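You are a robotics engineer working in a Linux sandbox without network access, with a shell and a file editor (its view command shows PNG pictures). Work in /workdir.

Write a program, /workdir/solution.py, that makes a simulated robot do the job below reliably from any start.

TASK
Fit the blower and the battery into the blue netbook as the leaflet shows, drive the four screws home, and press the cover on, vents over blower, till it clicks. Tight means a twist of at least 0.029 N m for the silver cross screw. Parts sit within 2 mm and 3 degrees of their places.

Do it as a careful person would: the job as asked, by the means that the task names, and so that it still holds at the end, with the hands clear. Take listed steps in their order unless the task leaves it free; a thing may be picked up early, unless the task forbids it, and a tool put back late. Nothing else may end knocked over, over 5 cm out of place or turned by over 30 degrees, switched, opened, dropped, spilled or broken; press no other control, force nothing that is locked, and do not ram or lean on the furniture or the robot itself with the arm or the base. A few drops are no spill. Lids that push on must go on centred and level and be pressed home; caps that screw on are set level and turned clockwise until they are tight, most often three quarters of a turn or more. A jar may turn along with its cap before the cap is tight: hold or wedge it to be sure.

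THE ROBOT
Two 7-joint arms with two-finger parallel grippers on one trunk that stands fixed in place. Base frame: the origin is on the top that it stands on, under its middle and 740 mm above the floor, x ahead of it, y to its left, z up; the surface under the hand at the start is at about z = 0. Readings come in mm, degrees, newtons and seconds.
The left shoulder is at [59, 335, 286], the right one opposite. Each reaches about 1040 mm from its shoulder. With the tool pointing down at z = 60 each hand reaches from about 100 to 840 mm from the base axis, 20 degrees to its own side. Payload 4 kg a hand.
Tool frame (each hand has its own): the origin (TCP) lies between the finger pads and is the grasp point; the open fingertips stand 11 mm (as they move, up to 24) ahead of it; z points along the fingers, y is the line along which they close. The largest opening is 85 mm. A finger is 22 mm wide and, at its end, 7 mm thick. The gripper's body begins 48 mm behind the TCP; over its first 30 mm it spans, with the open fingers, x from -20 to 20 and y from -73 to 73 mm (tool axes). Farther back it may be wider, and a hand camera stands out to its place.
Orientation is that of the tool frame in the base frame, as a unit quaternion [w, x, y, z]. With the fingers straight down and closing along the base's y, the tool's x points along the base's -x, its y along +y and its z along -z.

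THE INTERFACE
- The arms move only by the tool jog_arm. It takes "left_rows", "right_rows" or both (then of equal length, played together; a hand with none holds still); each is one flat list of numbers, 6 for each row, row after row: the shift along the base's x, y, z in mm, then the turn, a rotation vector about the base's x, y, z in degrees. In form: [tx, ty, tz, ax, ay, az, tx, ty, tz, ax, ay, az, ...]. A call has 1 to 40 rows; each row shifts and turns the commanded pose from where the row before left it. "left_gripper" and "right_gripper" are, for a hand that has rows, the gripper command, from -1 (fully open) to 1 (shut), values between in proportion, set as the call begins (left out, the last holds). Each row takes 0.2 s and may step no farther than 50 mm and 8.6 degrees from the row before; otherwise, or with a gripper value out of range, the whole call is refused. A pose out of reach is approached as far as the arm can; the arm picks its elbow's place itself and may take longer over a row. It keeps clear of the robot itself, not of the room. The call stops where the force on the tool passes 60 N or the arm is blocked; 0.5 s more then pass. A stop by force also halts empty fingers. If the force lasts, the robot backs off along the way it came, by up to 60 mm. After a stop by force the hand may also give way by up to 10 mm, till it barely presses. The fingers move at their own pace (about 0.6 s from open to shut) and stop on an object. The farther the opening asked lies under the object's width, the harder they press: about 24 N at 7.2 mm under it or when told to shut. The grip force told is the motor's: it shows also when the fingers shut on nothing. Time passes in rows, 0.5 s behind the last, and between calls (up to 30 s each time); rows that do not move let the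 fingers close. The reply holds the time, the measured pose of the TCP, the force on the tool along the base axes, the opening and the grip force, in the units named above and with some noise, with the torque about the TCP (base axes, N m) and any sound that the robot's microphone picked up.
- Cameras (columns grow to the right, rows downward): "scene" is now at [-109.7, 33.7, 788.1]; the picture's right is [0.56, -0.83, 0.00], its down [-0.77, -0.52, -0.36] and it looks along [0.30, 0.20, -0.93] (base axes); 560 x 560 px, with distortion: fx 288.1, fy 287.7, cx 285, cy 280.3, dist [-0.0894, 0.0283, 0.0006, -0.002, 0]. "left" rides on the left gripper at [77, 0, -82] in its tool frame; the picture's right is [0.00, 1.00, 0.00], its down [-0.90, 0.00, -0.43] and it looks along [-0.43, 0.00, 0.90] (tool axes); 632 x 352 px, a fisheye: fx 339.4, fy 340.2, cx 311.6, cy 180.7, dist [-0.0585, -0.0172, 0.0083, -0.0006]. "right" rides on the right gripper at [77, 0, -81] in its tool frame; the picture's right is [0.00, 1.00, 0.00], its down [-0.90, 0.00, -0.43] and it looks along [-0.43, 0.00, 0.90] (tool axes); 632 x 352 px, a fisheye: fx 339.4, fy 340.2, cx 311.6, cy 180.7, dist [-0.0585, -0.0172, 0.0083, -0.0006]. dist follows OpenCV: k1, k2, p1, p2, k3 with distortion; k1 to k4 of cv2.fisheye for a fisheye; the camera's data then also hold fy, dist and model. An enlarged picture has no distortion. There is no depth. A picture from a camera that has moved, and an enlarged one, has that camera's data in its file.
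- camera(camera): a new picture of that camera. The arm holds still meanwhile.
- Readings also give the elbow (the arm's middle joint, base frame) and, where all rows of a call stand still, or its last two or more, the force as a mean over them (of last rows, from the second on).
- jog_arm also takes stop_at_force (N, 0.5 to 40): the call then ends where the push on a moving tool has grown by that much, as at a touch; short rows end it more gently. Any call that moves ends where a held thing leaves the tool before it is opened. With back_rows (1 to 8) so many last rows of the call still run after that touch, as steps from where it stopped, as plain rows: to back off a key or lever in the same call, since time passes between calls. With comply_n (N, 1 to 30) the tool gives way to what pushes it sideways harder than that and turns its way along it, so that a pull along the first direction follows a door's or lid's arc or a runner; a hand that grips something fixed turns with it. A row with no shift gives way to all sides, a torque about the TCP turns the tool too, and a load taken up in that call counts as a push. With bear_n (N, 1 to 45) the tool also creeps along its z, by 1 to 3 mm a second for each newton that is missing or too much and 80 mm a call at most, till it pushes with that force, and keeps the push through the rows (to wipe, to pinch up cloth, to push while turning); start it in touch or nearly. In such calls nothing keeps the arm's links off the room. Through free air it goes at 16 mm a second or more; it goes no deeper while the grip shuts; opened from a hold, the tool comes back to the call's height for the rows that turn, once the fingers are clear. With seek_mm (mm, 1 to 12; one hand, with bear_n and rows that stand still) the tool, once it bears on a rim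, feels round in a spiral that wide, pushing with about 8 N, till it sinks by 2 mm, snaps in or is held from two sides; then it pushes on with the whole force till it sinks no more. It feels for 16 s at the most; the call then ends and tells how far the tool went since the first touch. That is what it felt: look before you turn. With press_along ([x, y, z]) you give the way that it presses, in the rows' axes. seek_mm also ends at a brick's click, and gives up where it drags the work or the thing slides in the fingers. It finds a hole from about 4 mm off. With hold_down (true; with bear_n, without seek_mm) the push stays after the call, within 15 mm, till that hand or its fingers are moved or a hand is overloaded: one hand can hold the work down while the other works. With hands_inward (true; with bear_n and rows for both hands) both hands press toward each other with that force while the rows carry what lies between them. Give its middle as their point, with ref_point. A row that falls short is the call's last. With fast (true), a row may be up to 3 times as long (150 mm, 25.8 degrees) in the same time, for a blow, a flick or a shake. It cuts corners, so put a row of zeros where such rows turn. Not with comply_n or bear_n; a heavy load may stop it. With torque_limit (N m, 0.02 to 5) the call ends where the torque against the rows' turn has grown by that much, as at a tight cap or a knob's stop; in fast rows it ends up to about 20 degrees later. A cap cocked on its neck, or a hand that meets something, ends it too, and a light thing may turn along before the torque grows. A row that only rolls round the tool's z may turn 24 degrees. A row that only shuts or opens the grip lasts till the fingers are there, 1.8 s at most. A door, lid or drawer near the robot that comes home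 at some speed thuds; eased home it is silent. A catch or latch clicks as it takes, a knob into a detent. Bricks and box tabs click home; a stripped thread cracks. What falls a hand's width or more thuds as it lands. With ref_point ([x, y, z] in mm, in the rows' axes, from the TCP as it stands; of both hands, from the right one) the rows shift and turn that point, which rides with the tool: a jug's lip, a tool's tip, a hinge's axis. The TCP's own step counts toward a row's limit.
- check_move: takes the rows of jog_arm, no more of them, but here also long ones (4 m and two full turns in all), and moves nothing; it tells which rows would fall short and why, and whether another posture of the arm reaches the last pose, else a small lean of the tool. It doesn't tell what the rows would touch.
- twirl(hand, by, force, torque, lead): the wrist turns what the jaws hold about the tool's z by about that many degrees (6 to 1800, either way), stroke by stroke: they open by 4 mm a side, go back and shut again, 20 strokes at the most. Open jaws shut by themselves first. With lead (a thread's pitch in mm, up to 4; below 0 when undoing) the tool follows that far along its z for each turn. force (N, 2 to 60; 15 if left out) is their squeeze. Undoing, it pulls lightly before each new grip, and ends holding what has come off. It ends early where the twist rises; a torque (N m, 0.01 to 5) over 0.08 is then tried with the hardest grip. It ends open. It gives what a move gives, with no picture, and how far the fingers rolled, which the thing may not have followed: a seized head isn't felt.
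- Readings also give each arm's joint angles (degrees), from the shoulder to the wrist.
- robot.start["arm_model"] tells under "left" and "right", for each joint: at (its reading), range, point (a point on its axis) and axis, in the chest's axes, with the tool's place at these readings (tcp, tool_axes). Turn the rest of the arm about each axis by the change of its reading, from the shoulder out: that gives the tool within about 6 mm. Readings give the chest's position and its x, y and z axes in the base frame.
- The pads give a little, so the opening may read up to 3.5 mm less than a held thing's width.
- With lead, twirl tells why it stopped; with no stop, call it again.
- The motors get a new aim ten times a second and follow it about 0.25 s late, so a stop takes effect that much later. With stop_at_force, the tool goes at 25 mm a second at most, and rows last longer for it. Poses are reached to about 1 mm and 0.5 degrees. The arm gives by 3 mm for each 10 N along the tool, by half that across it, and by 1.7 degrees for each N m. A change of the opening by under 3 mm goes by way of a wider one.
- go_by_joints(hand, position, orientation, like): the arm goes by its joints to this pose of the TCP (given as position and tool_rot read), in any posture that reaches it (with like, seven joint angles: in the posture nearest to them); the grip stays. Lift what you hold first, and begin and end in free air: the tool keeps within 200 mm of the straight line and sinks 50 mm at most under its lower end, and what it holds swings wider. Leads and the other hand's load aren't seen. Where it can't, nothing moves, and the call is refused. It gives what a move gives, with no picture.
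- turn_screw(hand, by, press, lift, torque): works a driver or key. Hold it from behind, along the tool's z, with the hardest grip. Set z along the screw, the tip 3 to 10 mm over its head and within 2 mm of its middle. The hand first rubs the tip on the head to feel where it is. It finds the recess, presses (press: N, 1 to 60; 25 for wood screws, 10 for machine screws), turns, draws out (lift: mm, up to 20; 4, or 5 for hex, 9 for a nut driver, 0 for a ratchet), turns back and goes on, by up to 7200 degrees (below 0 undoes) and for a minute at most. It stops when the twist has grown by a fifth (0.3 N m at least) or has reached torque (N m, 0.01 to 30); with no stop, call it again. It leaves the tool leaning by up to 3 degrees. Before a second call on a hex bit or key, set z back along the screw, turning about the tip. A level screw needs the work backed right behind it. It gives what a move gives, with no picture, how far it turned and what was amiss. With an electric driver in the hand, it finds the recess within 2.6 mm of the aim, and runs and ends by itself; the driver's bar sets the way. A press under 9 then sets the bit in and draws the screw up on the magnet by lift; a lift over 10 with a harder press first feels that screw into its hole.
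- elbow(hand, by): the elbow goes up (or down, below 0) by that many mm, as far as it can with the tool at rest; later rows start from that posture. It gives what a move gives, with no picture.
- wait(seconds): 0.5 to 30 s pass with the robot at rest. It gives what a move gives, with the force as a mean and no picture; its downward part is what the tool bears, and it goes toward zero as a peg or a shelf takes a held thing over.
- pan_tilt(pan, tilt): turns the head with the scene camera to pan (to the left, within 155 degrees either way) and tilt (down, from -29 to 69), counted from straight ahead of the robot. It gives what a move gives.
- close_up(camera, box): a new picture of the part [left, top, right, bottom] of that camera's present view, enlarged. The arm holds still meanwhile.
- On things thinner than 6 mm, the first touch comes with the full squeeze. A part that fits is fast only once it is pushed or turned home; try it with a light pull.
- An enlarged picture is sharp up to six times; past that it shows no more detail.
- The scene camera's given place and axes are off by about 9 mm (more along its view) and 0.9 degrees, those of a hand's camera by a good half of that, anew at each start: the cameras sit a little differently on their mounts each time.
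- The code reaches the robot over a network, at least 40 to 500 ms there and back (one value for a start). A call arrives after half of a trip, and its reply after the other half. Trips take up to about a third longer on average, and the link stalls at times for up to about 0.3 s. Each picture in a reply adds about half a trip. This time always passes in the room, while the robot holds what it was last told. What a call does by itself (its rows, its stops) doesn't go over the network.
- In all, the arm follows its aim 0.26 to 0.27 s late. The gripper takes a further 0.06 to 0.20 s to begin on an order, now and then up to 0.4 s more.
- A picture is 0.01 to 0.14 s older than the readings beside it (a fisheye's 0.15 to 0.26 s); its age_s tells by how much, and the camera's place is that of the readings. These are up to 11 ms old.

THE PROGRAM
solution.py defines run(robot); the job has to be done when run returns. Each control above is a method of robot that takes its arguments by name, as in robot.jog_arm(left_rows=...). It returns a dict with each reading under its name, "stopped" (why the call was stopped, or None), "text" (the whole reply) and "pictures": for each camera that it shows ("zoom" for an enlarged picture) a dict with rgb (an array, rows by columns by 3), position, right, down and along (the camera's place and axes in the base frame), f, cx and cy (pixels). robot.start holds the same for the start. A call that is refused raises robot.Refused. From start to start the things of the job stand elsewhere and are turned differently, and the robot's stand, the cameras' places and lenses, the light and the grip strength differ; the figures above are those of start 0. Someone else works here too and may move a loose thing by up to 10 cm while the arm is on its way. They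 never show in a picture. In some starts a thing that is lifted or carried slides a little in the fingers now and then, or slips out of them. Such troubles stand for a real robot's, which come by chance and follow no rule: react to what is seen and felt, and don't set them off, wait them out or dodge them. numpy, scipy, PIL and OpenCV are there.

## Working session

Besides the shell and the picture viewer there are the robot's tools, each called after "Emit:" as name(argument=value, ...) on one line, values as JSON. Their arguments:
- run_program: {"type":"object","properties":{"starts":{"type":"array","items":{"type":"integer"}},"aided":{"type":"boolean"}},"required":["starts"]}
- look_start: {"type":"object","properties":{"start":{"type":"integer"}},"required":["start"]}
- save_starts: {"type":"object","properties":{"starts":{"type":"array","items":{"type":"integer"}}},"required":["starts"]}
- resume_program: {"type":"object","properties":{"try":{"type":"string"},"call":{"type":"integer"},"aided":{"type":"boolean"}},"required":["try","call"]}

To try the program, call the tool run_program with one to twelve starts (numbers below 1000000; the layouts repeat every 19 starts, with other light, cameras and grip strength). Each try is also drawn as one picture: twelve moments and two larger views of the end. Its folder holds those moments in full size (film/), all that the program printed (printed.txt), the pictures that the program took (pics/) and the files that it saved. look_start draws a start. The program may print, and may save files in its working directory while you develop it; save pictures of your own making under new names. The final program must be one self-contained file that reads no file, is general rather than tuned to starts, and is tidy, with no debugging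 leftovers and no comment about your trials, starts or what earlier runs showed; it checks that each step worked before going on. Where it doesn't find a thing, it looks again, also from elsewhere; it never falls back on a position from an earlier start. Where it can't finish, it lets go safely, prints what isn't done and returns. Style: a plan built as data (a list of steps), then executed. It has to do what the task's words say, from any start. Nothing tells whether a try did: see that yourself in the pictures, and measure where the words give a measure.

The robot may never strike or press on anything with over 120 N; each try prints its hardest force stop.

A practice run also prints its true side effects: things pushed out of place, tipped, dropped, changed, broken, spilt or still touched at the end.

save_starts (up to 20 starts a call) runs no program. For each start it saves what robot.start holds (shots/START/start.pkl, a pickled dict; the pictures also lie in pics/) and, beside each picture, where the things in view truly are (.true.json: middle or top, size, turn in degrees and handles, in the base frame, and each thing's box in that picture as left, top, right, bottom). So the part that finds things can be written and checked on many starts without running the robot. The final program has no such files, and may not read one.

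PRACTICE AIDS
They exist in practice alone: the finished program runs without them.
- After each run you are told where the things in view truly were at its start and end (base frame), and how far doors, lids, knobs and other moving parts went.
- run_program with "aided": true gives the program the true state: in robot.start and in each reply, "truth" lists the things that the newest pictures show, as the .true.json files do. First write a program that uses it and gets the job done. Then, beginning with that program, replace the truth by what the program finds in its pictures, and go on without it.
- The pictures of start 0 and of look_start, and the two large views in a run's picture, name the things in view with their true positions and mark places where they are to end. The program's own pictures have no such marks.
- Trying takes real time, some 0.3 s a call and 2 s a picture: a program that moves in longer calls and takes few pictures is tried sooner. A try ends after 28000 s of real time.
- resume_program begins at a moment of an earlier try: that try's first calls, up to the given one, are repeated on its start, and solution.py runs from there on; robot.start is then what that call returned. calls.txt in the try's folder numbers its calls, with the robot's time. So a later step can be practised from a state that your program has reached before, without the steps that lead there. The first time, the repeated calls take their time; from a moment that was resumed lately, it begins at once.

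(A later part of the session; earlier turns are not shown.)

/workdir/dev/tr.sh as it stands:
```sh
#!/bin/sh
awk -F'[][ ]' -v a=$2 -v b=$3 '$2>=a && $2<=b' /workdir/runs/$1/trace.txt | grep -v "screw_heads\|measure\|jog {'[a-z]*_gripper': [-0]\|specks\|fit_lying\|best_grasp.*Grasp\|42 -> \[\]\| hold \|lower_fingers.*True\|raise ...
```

```bash
cd /workdir; grep -vE "jog \{" runs/055_start123/trace.txt | cut -c1-330
```

```text
[0 p0 t0] right Stance([224.7, 107.4, 45.6, -60.0, 0.0] [69.0, 41.0, 0.0, 101.0, -0.0, 38.0, 51.0] 32)
[4 p1 t302] [([225.0, 107.0, 21.0], -174.0)]
[6 p1 t306]   lower_fingers screw 50 [224.7, 107.4, 45.6, 120.0, 180.0] -> True
[10 p2 t310] pull 0 0.0 7.2 [-1.3, -1.4, -0.4] stopped in row 3 (ri [ 69.  41.   0. 102.  -1.  38.  51.] [([224.0, 107.0, 21.0], -174.0)]
[11 p2 t312] None [-0.02, 0.01, -0.01]
[14 p3 t315] pull 1 0.1 7.2 [-0.3, -0.4, -0.5] stopped in row 3 (ri [ 61.  42. -12. 101.  12.  38.  80.] [([224.0, 107.0, 21.0], -171.0)]
[18 p3 t324] None [-0.06, 0.04, 0.01]
[21 p4 t326] pull 2 -0.2 7.2 [0.0, -1.3, -0.7] stopped in row 4 (ri [ 54.  44. -23. 101.  25.  41.  69.] [([225.0, 108.0, 21.0], -171.0)]
[25 p4 t335] None [-0.01, -0.07, -0.01]
[28 p5 t338] pull 3 0.0 7.2 [-1.2, -0.9, 0.4] stopped in row 3 (ri [ 48.  46. -34. 100.  35.  44.  61.] [([224.0, 107.0, 21.0], -171.0)]
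[32 p5 t346] None [-0.01, -0.02, 0.02]
[35 p6 t349] pull 4 0.0 7.1 [0.5, 1.0, 0.3] stopped in row 3 (ri [ 43.  49. -42. 100.  43.  48.  54.] [([225.0, 107.0, 21.0], -172.0)]
[39 p6 t358] None [-0.01, 0.0, 0.0]
[42 p7 t361] pull 5 0.0 7.4 [-0.5, -0.5, 0.3] stopped in row 3 (ri [ 39.  53. -50. 100.  50.  52.  49.] [([224.0, 107.0, 21.0], -173.0)]
[46 p7 t369] None [0.03, 0.06, 0.0]
[49 p8 t372] pull 6 0.1 7.2 [0.0, -0.2, -0.1] stopped in row 3 (ri [ 36.  57. -58. 100.  58.  58.  43.] [([224.0, 107.0, 21.0], -171.0)]
[53 p8 t417] twirl None None strokes: 4
[57 p9 t421] pull 7 0.2 7.3 [-0.8, -0.2, 0.7] stopped in row 3 (ri [ 46.  48. -38. 100.  39.  46.  18.] [([224.0, 107.0, 21.0], -175.0)]
[60 p9 t435]    TRUE silver cross screw [224.0, 108.0, 27.0] -15.0 0 
[61 p9 t435] twirl it has come off its thread and is still held None stopped: it has come off its thread and is still held
[61 p9 t437]    TRUE silver cross screw [224.0, 108.0, 31.0] -15.0 0 
[64 p10 t438] pull 8 4.5 7.1 [-0.1, -0.1, 0.1]  [ 32.  62. -68. 100.  64.  66. 158.] [([224.0, 108.0, 31.0], -15.0)]
[64 p10 t440]    TRUE silver cross screw [224.0, 107.0, 51.0] -15.0 0 
[67 p11 t442] [([224.0, 107.0, 51.0], -15.0)]
[67 p11 t442] HALT
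[67 p11 t442] END wall 349 cpu 2 MB 264 {'jog_arm': (33, 61), 'go_by_joints': (10, 13), 'wait': (11, 15), 'close_up': (11, 14), 'twirl': (2, 56)}
```

```bash
cd /workdir; dev/tr.sh 054_start121 367 428 190 | grep -v "TRUE blue\|TRUE flat" | head -44; echo; grep -E "TROUBLE|STEP|push_out" runs/054_start122/trace.txt | tail -28 | cut -c1-170
```

```text
[367 p75 t734]    !! jog_arm heard: thud
[367 p75 t734] DROP [288.3, 254.6, 77.8, 0.2, 0.1]
[367 p75 t734] TROUBLE Trouble('test drop')
[367 p75 t734] STEP 17 pick up the fallen screwdriver | [('ST', 197.5, -365.5, 0.0), ('ST', 197.5, -387, 0.0), ('ST', 262.2, 38.2, 0.0), ('ST', 148.5, -190.8, 0.0), ('ST', 138, 288, 0.0), ('
[370 p76 t739]   fallen_driver -> Fit([236, 232.5, 16.5, -5.1, 3.3] 0.88 0.80)
[373 p77 t743]   fallen_driver -> Fit([237.2, 232.2, 14.7, -5.9, 2.5] 0.87 1.00)
[376 p78 t746]   fallen_driver -> Fit([236.7, 232.3, 14.7, -5.9, 2.7] 0.86 1.00)
[380 p78 t763]    TRUE green cross screwdriver [237, 235, 27] 84.0 90 
[381 p78 t763]   jog {'left_gripper': 1.0} [266, 232.1, 38.2, 174.5, 144.7] open 22.5 [0.7, 7.2, 2.9] [0.14, -0.02, 0.02] 
[384 p78 t766]   take screwdriver -> False
[387 p79 t770]   fallen_driver -> Fit([237.7, 230, 14.4, -7.6, 3.3] 0.85 1.00)
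[391 p79 t786]    TRUE green cross screwdriver [238, 233, 29] 82.0 90 
[392 p79 t786]   jog {'left_gripper': 1.0} [266.8, 228.9, 38.6, 172.5, 145] open 22.0 [0.1, 6.1, 1.8] [0.12, 0, 0] 
[393 p79 t788]    TRUE green cross screwdriver [238, 226, 25] 77.0 91 
[395 p79 t789]   take screwdriver -> False
[398 p80 t792]   fallen_driver -> Fit([237.8, 226.6, 16.8, -7.7, 0.8] 0.86 1.00)
[402 p80 t808]    TRUE green cross screwdriver [238, 228, 29] -88.0 90 
[403 p80 t808]   jog {'left_gripper': 1.0} [268.4, 224.5, 38, 172.4, 140.9] open 21.4 [0, 3.9, 2.4] [0.09, 0, -0.05] 
[406 p80 t812]   take screwdriver -> False
[406 p80 t812]   push_out screwdriver -> False
[409 p81 t816]   fallen_driver -> Fit([236.1, 224.3, 10, -8.1, 0] 0.84 0.79)
[414 p81 t830]   jog {'left_gripper': 1.0} [266.5, 222.4, 36.1, 172.1, 141.9] open 21.9 [-0.4, 5.2, 3.6] [0.08, -0.05, -0.04] 
[415 p81 t832]    TRUE green cross screwdriver [237, 223, 25] -100.0 91 
[417 p81 t834]   take screwdriver -> False
[420 p82 t837]   fallen_driver -> Fit([235.7, 223.1, 10, -10.4, 0] 0.80 0.77)
[424 p82 t851]    TRUE green cross screwdriver [237, 225, 28] -100.0 90 
[425 p82 t851]   jog {'left_gripper': 1.0} [262.2, 220.7, 36.4, 170.1, 154.9] open 21.3 [1.7, 6, 2] [0.12, -0.03, 0.02] 
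[426 p82 t854]    TRUE green cross screwdriver [237, 219, 25] -102.0 90 
[428 p82 t855]   take screwdriver -> False
[428 p82 t855] TROUBLE Trouble('the screwdriver could not be gripped') at pick < retrieve_driver

[222 p45 t505] STEP 6 raise the hand clear and empty it | screws [('ST', 196.8, -365.2, 0.0), ('ST', 197.0, -386.5, 0.0), ('ST', 147.5, 111.2, 0.0), ('ST', 417.8, -92.2, 
[222 p45 t505] STEP 7 pick up the fallen screwdriver | screws [('ST', 196.8, -365.2, 0.0), ('ST', 197.0, -386.5, 0.0), ('ST', 147.5, 111.2, 0.0), ('ST', 417.8, -92.2, 0.0
[308 p75 t689] STEP 8 drop test
[323 p77 t714] TROUBLE Trouble('test drop')
[323 p77 t714] STEP 9 raise the hand clear and empty it | screws [('ST', 196.8, -365.2, 0.0), ('ST', 197.0, -386.5, 0.0), ('ST', 147.5, 111.2, 0.0), ('ST', 417.8, -92.2, 
[323 p77 t714] STEP 10 pick up the fallen screwdriver | screws [('ST', 196.8, -365.2, 0.0), ('ST', 197.0, -386.5, 0.0), ('ST', 147.5, 111.2, 0.0), ('ST', 417.8, -92.2, 0.
[367 p83 t830] STEP 11 drop test
[380 p85 t851] TROUBLE Trouble('test drop')
[380 p85 t851] STEP 12 raise the hand clear and empty it | screws [('ST', 196.8, -365.2, 0.0), ('ST', 197.0, -386.5, 0.0), ('ST', 147.5, 111.2, 0.0), ('ST', 417.8, -92.2,
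[380 p85 t851] STEP 13 pick up the fallen screwdriver | screws [('ST', 196.8, -365.2, 0.0), ('ST', 197.0, -386.5, 0.0), ('ST', 147.5, 111.2, 0.0), ('ST', 417.8, -92.2, 0.
[435 p93 t997] STEP 14 drop test
[450 p95 t1026] TROUBLE Trouble('the held thing slipped out of the fingers')
[450 p95 t1026] STEP 15 raise the hand clear and empty it | screws [('ST', 196.8, -365.2, 0.0), ('ST', 197.0, -386.5, 0.0), ('ST', 147.5, 111.2, 0.0), ('ST', 417.8, -92.2
[454 p96 t1030] STEP 16 drop test
[466 p98 t1049] TROUBLE Trouble("the screwdriver can't be brought to its place as it is held")
[466 p98 t1049] STEP 17 raise the hand clear and empty it | screws [('ST', 196.8, -365.2, 0.0), ('ST', 197.0, -386.5, 0.0), ('ST', 147.5, 111.2, 0.0), ('ST', 417.8, -92.2
[473 p100 t1058] TROUBLE Trouble('the held thing slipped out of the fingers') at command < _cmded < go < hop < nudge < settle < hold_at < feel < stow_driver < put_away < 
[473 p100 t1058] STEP 18 raise the hand clear and empty it | screws [('ST', 196.8, -365.2, 0.0), ('ST', 197.0, -386.5, 0.0), ('ST', 147.5, 111.2, 0.0), ('ST', 417.8, -92.
[478 p101 t1065] TROUBLE Trouble('the screwdriver is not in its foot') at check_foot < recover
[478 p101 t1065] STEP 19 raise the hand clear and empty it | screws [('ST', 196.8, -365.2, 0.0), ('ST', 197.0, -386.5, 0.0), ('ST', 147.5, 111.2, 0.0), ('ST', 417.8, -92.
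[478 p101 t1065] STEP 20 pick up the fallen screwdriver | screws [('ST', 196.8, -365.2, 0.0), ('ST', 197.0, -386.5, 0.0), ('ST', 147.5, 111.2, 0.0), ('ST', 417.8, -92.2, 
[615 p171 t1348] TROUBLE Trouble('the screwdriver is not in sight') at locate < retrieve_driver
[615 p171 t1348] STEP 21 raise the hand clear and empty it | screws [('ST', 196.8, -365.2, 0.0), ('ST', 197.0, -386.5, 0.0), ('ST', 147.5, 111.2, 0.0), ('ST', 417.8, -92.
[615 p171 t1348] STEP 22 pick up the fallen screwdriver | screws [('ST', 196.8, -365.2, 0.0), ('ST', 197.0, -386.5, 0.0), ('ST', 147.5, 111.2, 0.0), ('ST', 417.8, -92.2, 
[752 p241 t1633] TROUBLE Trouble('the screwdriver is not in sight') at locate < retrieve_driver
[752 p241 t1633] STEP 23 raise the hand clear and empty it | screws [('ST', 196.8, -365.2, 0.0), ('ST', 197.0, -386.5, 0.0), ('ST', 147.5, 111.2, 0.0), ('ST', 417.8, -92.
[752 p241 t1633] STEP 24 pick up the fallen screwdriver | screws [('ST', 196.8, -365.2, 0.0), ('ST', 197.0, -386.5, 0.0), ('ST', 147.5, 111.2, 0.0), ('ST', 417.8, -92.2, 
[814 p268 t1762] TROUBLE Trouble('the screwdriver is not in sight') at locate < retrieve_driver
```

```bash
cd /workdir; ls; wc -l src/*; cat build.sh
```

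```text
__pycache__
build.sh
dev
mont.py
pics
runs
shots
solution.py
src
start0
tools_show.py
    97 src/a_geometry.py
   179 src/b_models.py
   247 src/c_vision.py
   256 src/d_finding.py
   117 src/e_arms.py
   360 src/f_motion.py
   183 src/g_things.py
   372 src/h_bench.py
   435 src/i_handling.py
   361 src/j_fitting.py
    58 src/k_plan.py
  2665 total
#!/bin/sh
cd /workdir; cat src/[a-y]_*.py "$@" > solution.py; python3 -m py_compile solution.py
```

```bash
cd /workdir; cat src/i_handling.py
```

```text
# ---------------------------------------------------------------- picking up and putting down

# `after` is the shape in which the thing is put down, and the tool's pose in that.
Grasp = namedtuple("Grasp", "hand hold width posture after score")
Held = namedtuple("Held", "thing grip")
SPIRAL = [(0, 0)] + [(radius * np.cos(angle), radius * np.sin(angle)) for radius, count in ((1, 6), (2, 10))
                     for angle in np.arange(count) * 2 * np.pi / count]


class Handler(Bench):
    """Moves things about.

    `held` is the thing in the working hand with its pose in the tool's axes; `misses` are tool poses that got no grip.
    """

    def __init__(self, robot):
        super().__init__(robot)
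        self.held, self.misses = None, []

    # -- choosing grips and places

    def near(self, thing, pose):
        """What the fingers' ends may come close to when they hold the thing at this pose."""
        known = [other.name for other in self.resting_things()]
        return ["table", thing.name] + [name for name, blocks in self.room.items() if any(
            block.distance(pose[:3, 3]) < (15 if name in known else 4) for block in blocks)]

    def snags(self, thing, tools, opening):
        """A cost for each tool pose: for misses, and for how deep the fingers would be in other things as they shut."""
        ends = finger_points(opening, 6 if thing.name in SEATS else 2)
        points = np.array([apply(tool, ends) for tool in tools])
        depths = np.maximum(self.relief(points, [thing]) - points[..., 2], 0).max(1)
        missed = sum(np.abs((tools - miss) / (0.15, 0.15, 0.15, 3)).max((1, 2)) < 1 for miss in self.misses)
        return 3 * depths + 15 * missed - UNFIT * (depths > 2.5) * (thing in self.screws)

    def placing(self, hand, thing, shape, hold, width, goal, near=None):
        """The stance in which the hand has the thing at the goal. A round thing may be turned."""
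        yaws = np.arange(-180, 180, 15) if shape.model.round else np.zeros(1)
        return hand.stance([goal @ flat(yaw=yaw) @ hold for yaw in yaws], width + 8, 0.03 * np.abs(yaws),
                           touching=self.near(thing, goal), rise=shape.rise, near=near)

    def best_grasp(self, thing, goal, shifting=False, hands=None, were=None):
        """The best way to take the thing so that the same hand can put it at `goal` (if one is given), or None.

        `were` is a shape and a pose to suppose for it.
        """
        shape, pose = were or (thing.shape, thing.pose)
        best, most = None, UNFIT / 2
        for hand in sorted(hands or self.hands.values(), key=lambda hand: hand is not self.hand):
            for holds in shape.holds:
                cost = holds.cost + 6 * (hand is not self.hand) + 4 * (not hand.calibrated)
                if most > 28 - cost or not holds.serve(shifting):
                    continue
                tools, opening = pose @ np.array(holds.poses), holds.width + shape.room
                start = hand.stance(tools, opening, self.snags(thing, tools, opening),
                                    touching=self.near(thing, pose), rise=shape.rise)
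                score, hold = start.score - cost, inverse(pose) @ start.pose
                after = holds.turned or (shape, hold)
                if score > most and goal is not None:
                    end = self.placing(hand, thing, *after, holds.width, goal, start.posture)
                    score = min(score, end.score - cost - self.snags(thing, start.pose[None], opening)[0])
                if score > most:
                    best, most = Grasp(hand, hold, holds.width, start.posture, after, score), score
        return best

    def free_places(self, thing, turns=(0, 45, -45, 90, -90, 135, -135, 180)):
        """Places to put the thing down: the stand that it came from, then bare spots of the table nearby."""
        if thing.base and thing.home is not None:
            yield thing.home
        spots = corners(range(40, 480, 20), range(-400, 800, 20), (10,))
        gaps = [block.distance(spots) for name, blocks in self.room.items()
                if name not in ("table", thing.name) for block in blocks]
        gaps += [length(spots[:, :2] - hand.linkage.shoulder[:2]) - 180 for hand in self.hands.values()]
        lack = np.maximum(thing.model.radius + 30 - np.min(gaps, 0), 0)
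        pose, tried = self.held_pose if self.held else thing.pose, []
        for spot in spots[np.argsort(20 * lack + length(spots - pose[:3, 3]))]:
            if len(tried) < 12 and all(length(spot - other) > 70 for other in tried):
                tried.append(spot)
                for turn in (0,) if thing.shape is SCREW_STANDS else turns:
                    yield flat(*spot[:2], 0, yaw_of(pose) + turn)

    def free_place(self, thing, suits):
        for place in filter(suits, self.free_places(thing)):
            return place
        raise OutOfReach(f"there is no place to which the {thing.name} can be brought")

    # -- pushing

    def poke(self, tools, thing, rise, costs=0.0, opening=0, way=np.zeros(3)):
        """Bring a hand `rise` over the best of these tool poses at the thing, from which it can go on by `way`."""
        stances, touching = {}, self.near(thing, thing.pose) + self.near(thing, flat(*way) @ thing.pose)
        for hand in self.hands.values():
            later = np.min([[stance.score for stance in hand.stances(flat(*shift) @ tools, opening, touching=touching)]
                            for shift in np.linspace(way, 0, int(length(way) / 50) + 1, endpoint=False)], 0)
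            stances[hand] = hand.stance(tools, opening, costs + 15 * (hand is not self.hand) + np.maximum(-later, 0),
                                        touching=touching, rise=rise)
        hand = max(stances, key=lambda hand: stances[hand].score)
        if stances[hand].score < UNFIT / 2:
            raise OutOfReach(f"the {thing.name} is out of reach")
        self.use(hand)
        hand.fingers(opening)
        hand.approach(stances[hand], rise)
        hand.settle(flat(z=rise) @ stances[hand].pose)

    def ways_out(self, thing):
        """Level shifts along which the thing could slide to where it has more room; the best first."""
        reach, middle, balls = 210 + int(thing.model.radius), thing.pose[:3, 3], thing.shape.balls(thing.pose)
        grid = corners(*[range(-reach, reach + 1)] * 2, (0,)) + middle
        level = np.abs(self.relief(grid, [thing]) + 0.5 - middle[2]) < 2.8
        for name in self.room.keys() - {"table", *[other.name for other in self.resting_things()]}:
            for block in self.room[name]:
                level &= block.distance(grid + (0, 0, 10)) > 0
        room = cv2.distanceTransform(np.uint8(level).reshape(2 * reach + 1, -1), cv2.DIST_L2, 5)
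        shifts = np.array([[apply(flat(yaw=yaw_of(self.netbook.pose) + yaw), (far, 0, 0)) for far in range(0, 200, 2)]
                           for yaw in np.arange(0, 360, 7.5)])
        cells = np.round(shifts[..., None, :] + balls[:, :3] - middle + reach).astype(int)
        gaps = (room[cells[..., 0], cells[..., 1]] - balls[:, 3]).min(-1)
        passable = np.minimum.accumulate(gaps, 1) > np.clip(gaps[0, 0], -1.5, 0) - 1.2
        gains = passable * (np.minimum(gaps, 15 + thing.model.radius / 3) - gaps[0, 0] - 0.02 * length(shifts))
        return [shifts[i, gains[i].argmax()] for i in np.argsort(-gains.max(1)) if gains[i].max() > 1]

    def push_starts(self, thing, way):
        """Tool poses, each with its cost, from which the fingers can follow the way, low enough to take the thing along.

        They start behind the thing where there is room, and else on top of it.
        """
        at, opening, poses, costs = thing.shape.pushers
        start = flat(*apply(thing.pose, at), np.degrees(np.arctan2(way[1], way[0])))
        stations = np.r_[-15:5:2, np.linspace(5, length(way), 4)]
        tools = np.array([start @ flat(station) @ poses for station in stations])
        points = finger_points(opening) @ tools[..., :3, :3].swapaxes(-1, -2) + tools[..., None, :3, 3]
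        past_others = np.maximum.accumulate((self.relief(points, [thing]) - points[..., 2]).max(-1)[::-1])[::-1]
        past_thing = 0
        for *middle, height, radius in thing.shape.balls(thing.pose):
            bulge = np.sqrt(np.maximum(radius ** 2 - length(points[..., :2] - middle) ** 2, 0))
            past_thing = np.maximum(past_thing, ((bulge > 0) * (height + bulge - points[..., 2])).max(-1))
        heights, crest = np.maximum(past_others, past_thing), past_thing.max(0)
        costs = (costs - 6 * (crest - heights) + 5 * (crest.max() - crest) - 0.3 * stations[:, None]
                 - UNFIT * ((past_others > crest - 1) | (stations[:, None] > 0)))
        tools[..., 2, 3] += heights
        best = np.argsort(costs, None)[:120]
        return tools.reshape(-1, 4, 4)[best], costs.ravel()[best]

    def push_out(self, thing):
        """Push a thing that has been dropped in a cramped place a little toward open ground. False if it can't be."""
        for way in self.ways_out(thing)[:4] if thing.shape.pushers and thing.pushes < 12 else ():
            way *= min(1, 3 * thing.model.radius / length(way))
            tools, costs = self.push_starts(thing, way)
            with contextlib.suppress(OutOfReach):
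                self.poke(tools, thing, 20, costs, thing.shape.pushers.opening, way)
                hand, thing.pushes = self.hand, thing.pushes + 1
                hand.touch(24, 2, step=0.6)
                way = way + unit(way) * 8
                count = min(40, int(length(way) / 1.5))
                hand.jog([np.r_[way / count, 0, 0, 0]] * count, bear_n=2, press_along=[0, 0, -1], stop_at_force=6)
                hand.lift(25)
                self.note(thing, flat(*0.45 * way) @ thing.pose)
                return True
        return False

    # -- picking up

    def confirm(self, thing, earlier):
        """With the fingers just over the thing: is it still there? If so, measure it in both pictures."""
        if thing in self.screws:
            return screw_shows(self.hand.look(thing.middle, 12), thing.pose)
        target = self.foot if thing is self.driver else thing
        view = self.hand.look(target.middle, target.model.radius + 10)
        fit = fit_lying(target.model, [earlier, view], target.pose, 2)
        if measure(target.model, [view], fit.pose, 1, np.zeros(6)).score < 0.4:
            return False
        self.note(target, fit.pose)
        return True

    def lower_fingers(self, thing, target):
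        """Lower the open fingers round a thing; round a fallen one till they meet what it lies on. False if they snag."""
        hand, shape = self.hand, thing.shape
        hand.settle(flat(z=shape.rise) @ target, 1.2)
        met = hand.touch(shape.rise - 5, 4, step=3)
        short = (hand.pose - target)[2, 3]
        if shape.fallen:
            hand.settle(flat(z=max(short, 2) + 2 * met) @ target, 0.8)
            hand.touch(14, 1.5, step=0.5)
            return (hand.pose - target)[2, 3] < 3.5 or thing is self.driver or self.netbook.body.distance(thing.middle) > 0
        if not met or short < 4:
            hand.settle(flat(z=met * max(short + 0.7, 0)) @ target, 0.8)
        return not met or short < 4

    def regrip_flats(self):
        """While the fingers are on the edges of the driver's eight-sided handle, turn them toward its flats."""
        hand, way = self.hand, -np.sign(self.hand.posture[6]) * self.hand.linkage.signs[6]
        for _ in range(3):
            before = hand.opening
            if before < FLATS + 0.5:
                return
            hand.fingers(FLATS + DRIVER_STANDS.room)
            hand.settle(hand.pose @ flat(yaw=way * (22.5 - np.degrees(np.arccos(min(before / EDGES, 1))))))
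            hand.fingers(0)
            way *= -1 if hand.opening > before + 0.3 else 1

    def comes_loose(self, thing):
        """A light pull tells whether the fingers have caught more than the thing."""
        return (thing.shape is DRIVER_STANDS
                or not self.hand.jog([[0, 0, 1.5, 0, 0, 0]] * 4, stop_at_force=thing.weight + 3)["stopped"])

    def take(self, thing, grasp, view):
        """Grip the thing and lift it. False if that didn't work."""
        hand, shape = grasp.hand, thing.shape
        self.use(hand)
        hand.fingers(grasp.width + shape.room)
        hand.approach(Stance(thing.pose @ grasp.hold, grasp.posture, 0), shape.rise)
        if not (shape.fallen or self.confirm(thing, view)):
            return False
        target = thing.pose @ grasp.hold
        if self.lower_fingers(thing, target):
            hand.fingers(0)
            if shape is DRIVER_STANDS:
                self.regrip_flats()
            grip = inverse(grasp.after[1]) if shape.fallen else inverse(hand.pose) @ thing.pose
            width, slack = (8, 5.5) if shape is grasp.after[0] is SCREW_LIES else (grasp.width, 3.4 if shape.fallen else 2)
            if abs(hand.opening - width) < slack and self.comes_loose(thing):
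                self.lift_off(thing, grasp.after[0], grip)
                return True
            hand.fingers(grasp.width + shape.room)
        self.misses.append(target)
        hand.lift(shape.rise)
        return False

    def lift_off(self, thing, shape, grip):
        self.vacate(thing)
        if thing.home is None:
            thing.home = thing.pose
        thing.shape, thing.seat = shape, None
        self.driver_stowed &= thing is not self.driver
        grip[1, 3] *= not thing.model.round
        self.hold(thing, grip)
        self.hand.lift(shape.rise)

    def screw_in_the_way(self, part, view, goal, shifting):
        """A screw that stands on the blower or the battery, or so near that the part can't be gripped."""
        if part not in (self.blower, self.battery):
            return None
        for base, reach in ((0, 20), (part.middle[2], 0)):
            for head in filter(is_screw, screw_heads([view], part.middle, part.model.radius + reach, base, 12)):
                pose = self.resting(view, head.pose, SCREW.level)
                if abs(pose[2, 3] - base) < 4 and self.may_be_screw(pose):
                    self.note_screw(SCREW_STANDS, pose)
        screw = min(self.screws, key=lambda screw: part.body.distance(screw.pose[:3, 3]), default=None)
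        gap = part.body.distance(screw.pose[:3, 3]) if screw else np.inf
        on_top = gap < 2 and screw.pose[2, 3] > part.pose[2, 3] + 4
        return screw if on_top or gap < 40 and not self.best_grasp(part, goal, shifting) else None

    def sight(self, thing):
        if thing in self.screws:
            return self.locate_screw(thing)
        return self.check_foot() if thing.shape is DRIVER_STANDS else self.locate(thing)

    def pick(self, thing, goal, shifting=False, hands=None):
        """Take the thing with a hand that can bring it to the goal. If none can, it is first put somewhere else."""
        for attempt in range(5):
            shape, grasp = thing.shape, self.best_grasp(thing, goal, shifting, hands)
            chosen = grasp.hand if grasp else self.hand
            self.use(chosen)
            view = self.sight(thing)
            if thing.shape is not shape:
                raise Trouble(f"the {thing.name} doesn't rest as it seemed to")
            screw = self.screw_in_the_way(thing, view, goal, shifting)
            grasp = self.best_grasp(thing, goal, shifting, hands)
            if screw:
                self.move_aside(screw, self.hole(1, SCREW_SET))
            elif grasp is None and (shifting or shape is DRIVER_STANDS):
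                raise OutOfReach(f"the {thing.name} is out of reach")
            elif grasp is None:
                self.move_aside(thing, goal)
            elif grasp.hand in (chosen, self.hand) and self.take(thing, grasp, view):
                return
            elif attempt == 2 and shape.fallen:
                self.push_out(thing)
        if thing in self.screws:
            self.dismiss(thing)
        raise Trouble(f"the {thing.name} could not be gripped")

    # -- holding

    def hold(self, thing, grip):
        self.held, self.hand.load = Held(thing, grip), thing.shape.balls(grip)

    @property
    def held_pose(self):
        return self.hand.pose @ self.held.grip

    def holds(self, thing):
        return self.held is not None and self.held.thing is thing

    def shift_held(self, shift):
        """The held thing has turned out to be this far from where it was thought to be."""
        self.hold(self.held.thing, inverse(self.hand.pose) @ flat(*shift) @ self.held_pose)

    def stance_for(self, goal):
        thing, grip = self.held
        return self.placing(self.hand, thing, thing.shape, inverse(grip), self.hand.opening, goal)

    def carry(self, goal):
        """Bring the held thing over the goal."""
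        stance = self.stance_for(goal)
        if stance.posture is None:
            raise Trouble(f"the {self.held.thing.name} can't be brought to its place as it is held")
        self.hand.approach(stance, self.held.thing.shape.rise)

    def check_grip(self):
        """Measure how a flat part sits in the fingers. Gives the picture with the part marked as hidden."""
        hand, part = self.hand, self.held.thing
        view = hand.look(apply(hand.pose, (part.model.radius / 3, 0, 30)), 150, at_load=True)
        pivot = hand.pose @ flat(z=fingertips(hand.opening) - 4)
        sag, droops = (3, (0, -3, 3)) if part is self.cover else (0.7, (0,))
        starts = [(pivot @ frame((slide, 0, 0), (droop, 0, 0)) @ inverse(pivot) @ self.held_pose, reach)
                  for droop in droops for slide, reach in ((0, 2.5), (0, 7), (-4.5, 2.5), (4.5, 2.5))]
        fit = max((measure(part.model, [view], start, reach, (3, 0.3, 1.5, sag, 3, 0.7), pivot) for start, reach in starts),
                  key=lambda fit: fit.score)
        if fit.score > 0.5:
            self.hold(part, inverse(hand.pose) @ fit.pose)
        view.hide(part.shape.blocks(self.held_pose)[0].corners())
        return view

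    def check_driver(self, reach=8):
        """Measure how the driver sits in the fingers. Gives the picture, or None if the driver doesn't show."""
        hand, pivot = self.hand, self.hand.pose @ flat(z=8)
        if tilt_of(self.held.grip @ DOWN) < 25:
            view = hand.look(apply(self.held_pose, (0, 0, 12)), 21 + reach, at_load=True)
            fit = measure(DRIVER, [view], self.held_pose, reach, (0, 0.3, 0, 0.3, 4, 0), pivot)
            fit = fit._replace(pose=driver_by_its_collar(view, hand.pose, fit.pose))
        else:
            view = hand.look(apply(self.held_pose, (0, 0, 30)), 50, at_load=True)
            fit = max((measure(LYING_DRIVER, [view], swung(self.held_pose, pivot, swing) @ inverse(DRIVER_LAID), 4,
                               (1, 0.5, 1, 0.5, 4, 0.5), pivot) for swing in range(-16, 17, 4)), key=lambda fit: fit.score)
            fit = fit._replace(pose=fit.pose @ DRIVER_LAID)
        if fit.score < 0.5:
            return None
        self.hold(self.driver, inverse(hand.pose) @ fit.pose)
        return view

    # -- putting down

    def hold_at(self, pose, within=0.6):
        """Move the held thing to a pose close by. A round thing stays turned as it is."""
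        if self.held.thing.model.round:
            pose = pose @ flat(yaw=yaw_of(inverse(pose) @ self.held_pose))
        self.hand.settle(pose @ inverse(self.held.grip), within)

    def feel(self, goal, above, force, below=3):
        """Lower the held thing from `above` over the goal till it meets something. Gives the height that is left."""
        self.hold_at(flat(z=above) @ goal)
        self.hand.touch(above + below, force, step=0.6)
        return (self.held_pose - goal)[2, 3]

    def ease_in(self, goal, above, force, slack, step):
        """Lower the held thing into its seat, trying round about if it rides up. True once it is down."""
        for dx, dy in np.multiply(SPIRAL, step):
            left = self.feel(flat(dx, dy) @ goal, above, force)
            if left < slack:
                return True
            self.hand.lift(2)
            above = left + 2
        return False

    def release(self):
        thing, pose = self.held.thing, self.held_pose
        self.held = None
        self.note(thing, pose)
        self.hand.fingers(self.hand.opening + 9)
        self.hand.lift(thing.shape.rise)

    def set_down(self, place):
        thing = self.held.thing
        self.carry(place)
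        if thing.name in SEATS:
            self.check_grip()
        self.feel(place, 8, 1.5, below=8)
        self.release()
        self.note(thing, flat(*thing.pose[:2, 3], place[2, 3], yaw_of(thing.pose)))

    def move_aside(self, thing, goal):
        """Put the thing on a free place from which it can be brought to `goal`."""
        def suits(place):
            grasp = apart(place, thing.pose) > 25 and self.best_grasp(thing, place, shifting=True)
            return grasp and self.best_grasp(thing, goal, were=(grasp.after[0], place))

        if not self.best_grasp(thing, None, shifting=True):
            raise OutOfReach(f"the {thing.name} is out of reach")
        place = self.free_place(thing, suits)
        self.pick(thing, place, shifting=True)
        self.set_down(place)

    def stow_driver(self):
        """Stand the held driver in its foot. The hand feels for the hole, and gives way if the collar sticks."""
        for slack in (4, 7, 11):
            self.locate(self.foot)
            goal = flat(*self.foot.pose[:2, 3], DRIVER_REST)
            self.carry(goal)
            self.check_driver()
            self.feel(goal, 42, 3)
            for least, manner in ((11, {"seek_mm": 4}), (11, {"seek_mm": 2}), (4, {"comply_n": 1})):
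                if (self.held_pose - goal)[2, 3] > least:
                    self.hand.jog([[0] * 6] * 5, bear_n=5, press_along=[0, 0, -1], **manner)
            if (self.held_pose - goal)[2, 3] < slack:
                self.driver_yaw, self.driver_stowed = yaw_of(self.held_pose), True
                self.release()
                self.check_foot()
                return
            self.hand.lift(45)
        raise Trouble("the screwdriver doesn't go into its foot")

    def put_away(self):
        """Put down what is held: the driver into its foot, if it can, and anything else on a free place."""
        if self.held.thing.shape is DRIVER_STANDS:
            self.stow_driver()
        else:
            self.set_down(self.free_place(self.held.thing, lambda place: self.stance_for(place).score > 0))

    def note_slip(self):
        """The held thing has left the fingers, about where they are now. The driver may have dropped into its foot."""
        thing, pose = self.held.thing, self.held_pose
        self.held = None
        if thing in self.screws:
            self.forget(thing)
            self.suspect(pose)
        elif thing.shape is DRIVER_STANDS and apart(pose, self.foot.pose) < 25:
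            self.driver_stowed = True
            self.note(self.foot, self.foot.pose)
        elif thing is self.driver:
            self.lose_driver(pose)
        else:
            self.note(thing, flat(*pose[:2, 3], self.relief(pose[:3, 3]), yaw_of(pose)))
```

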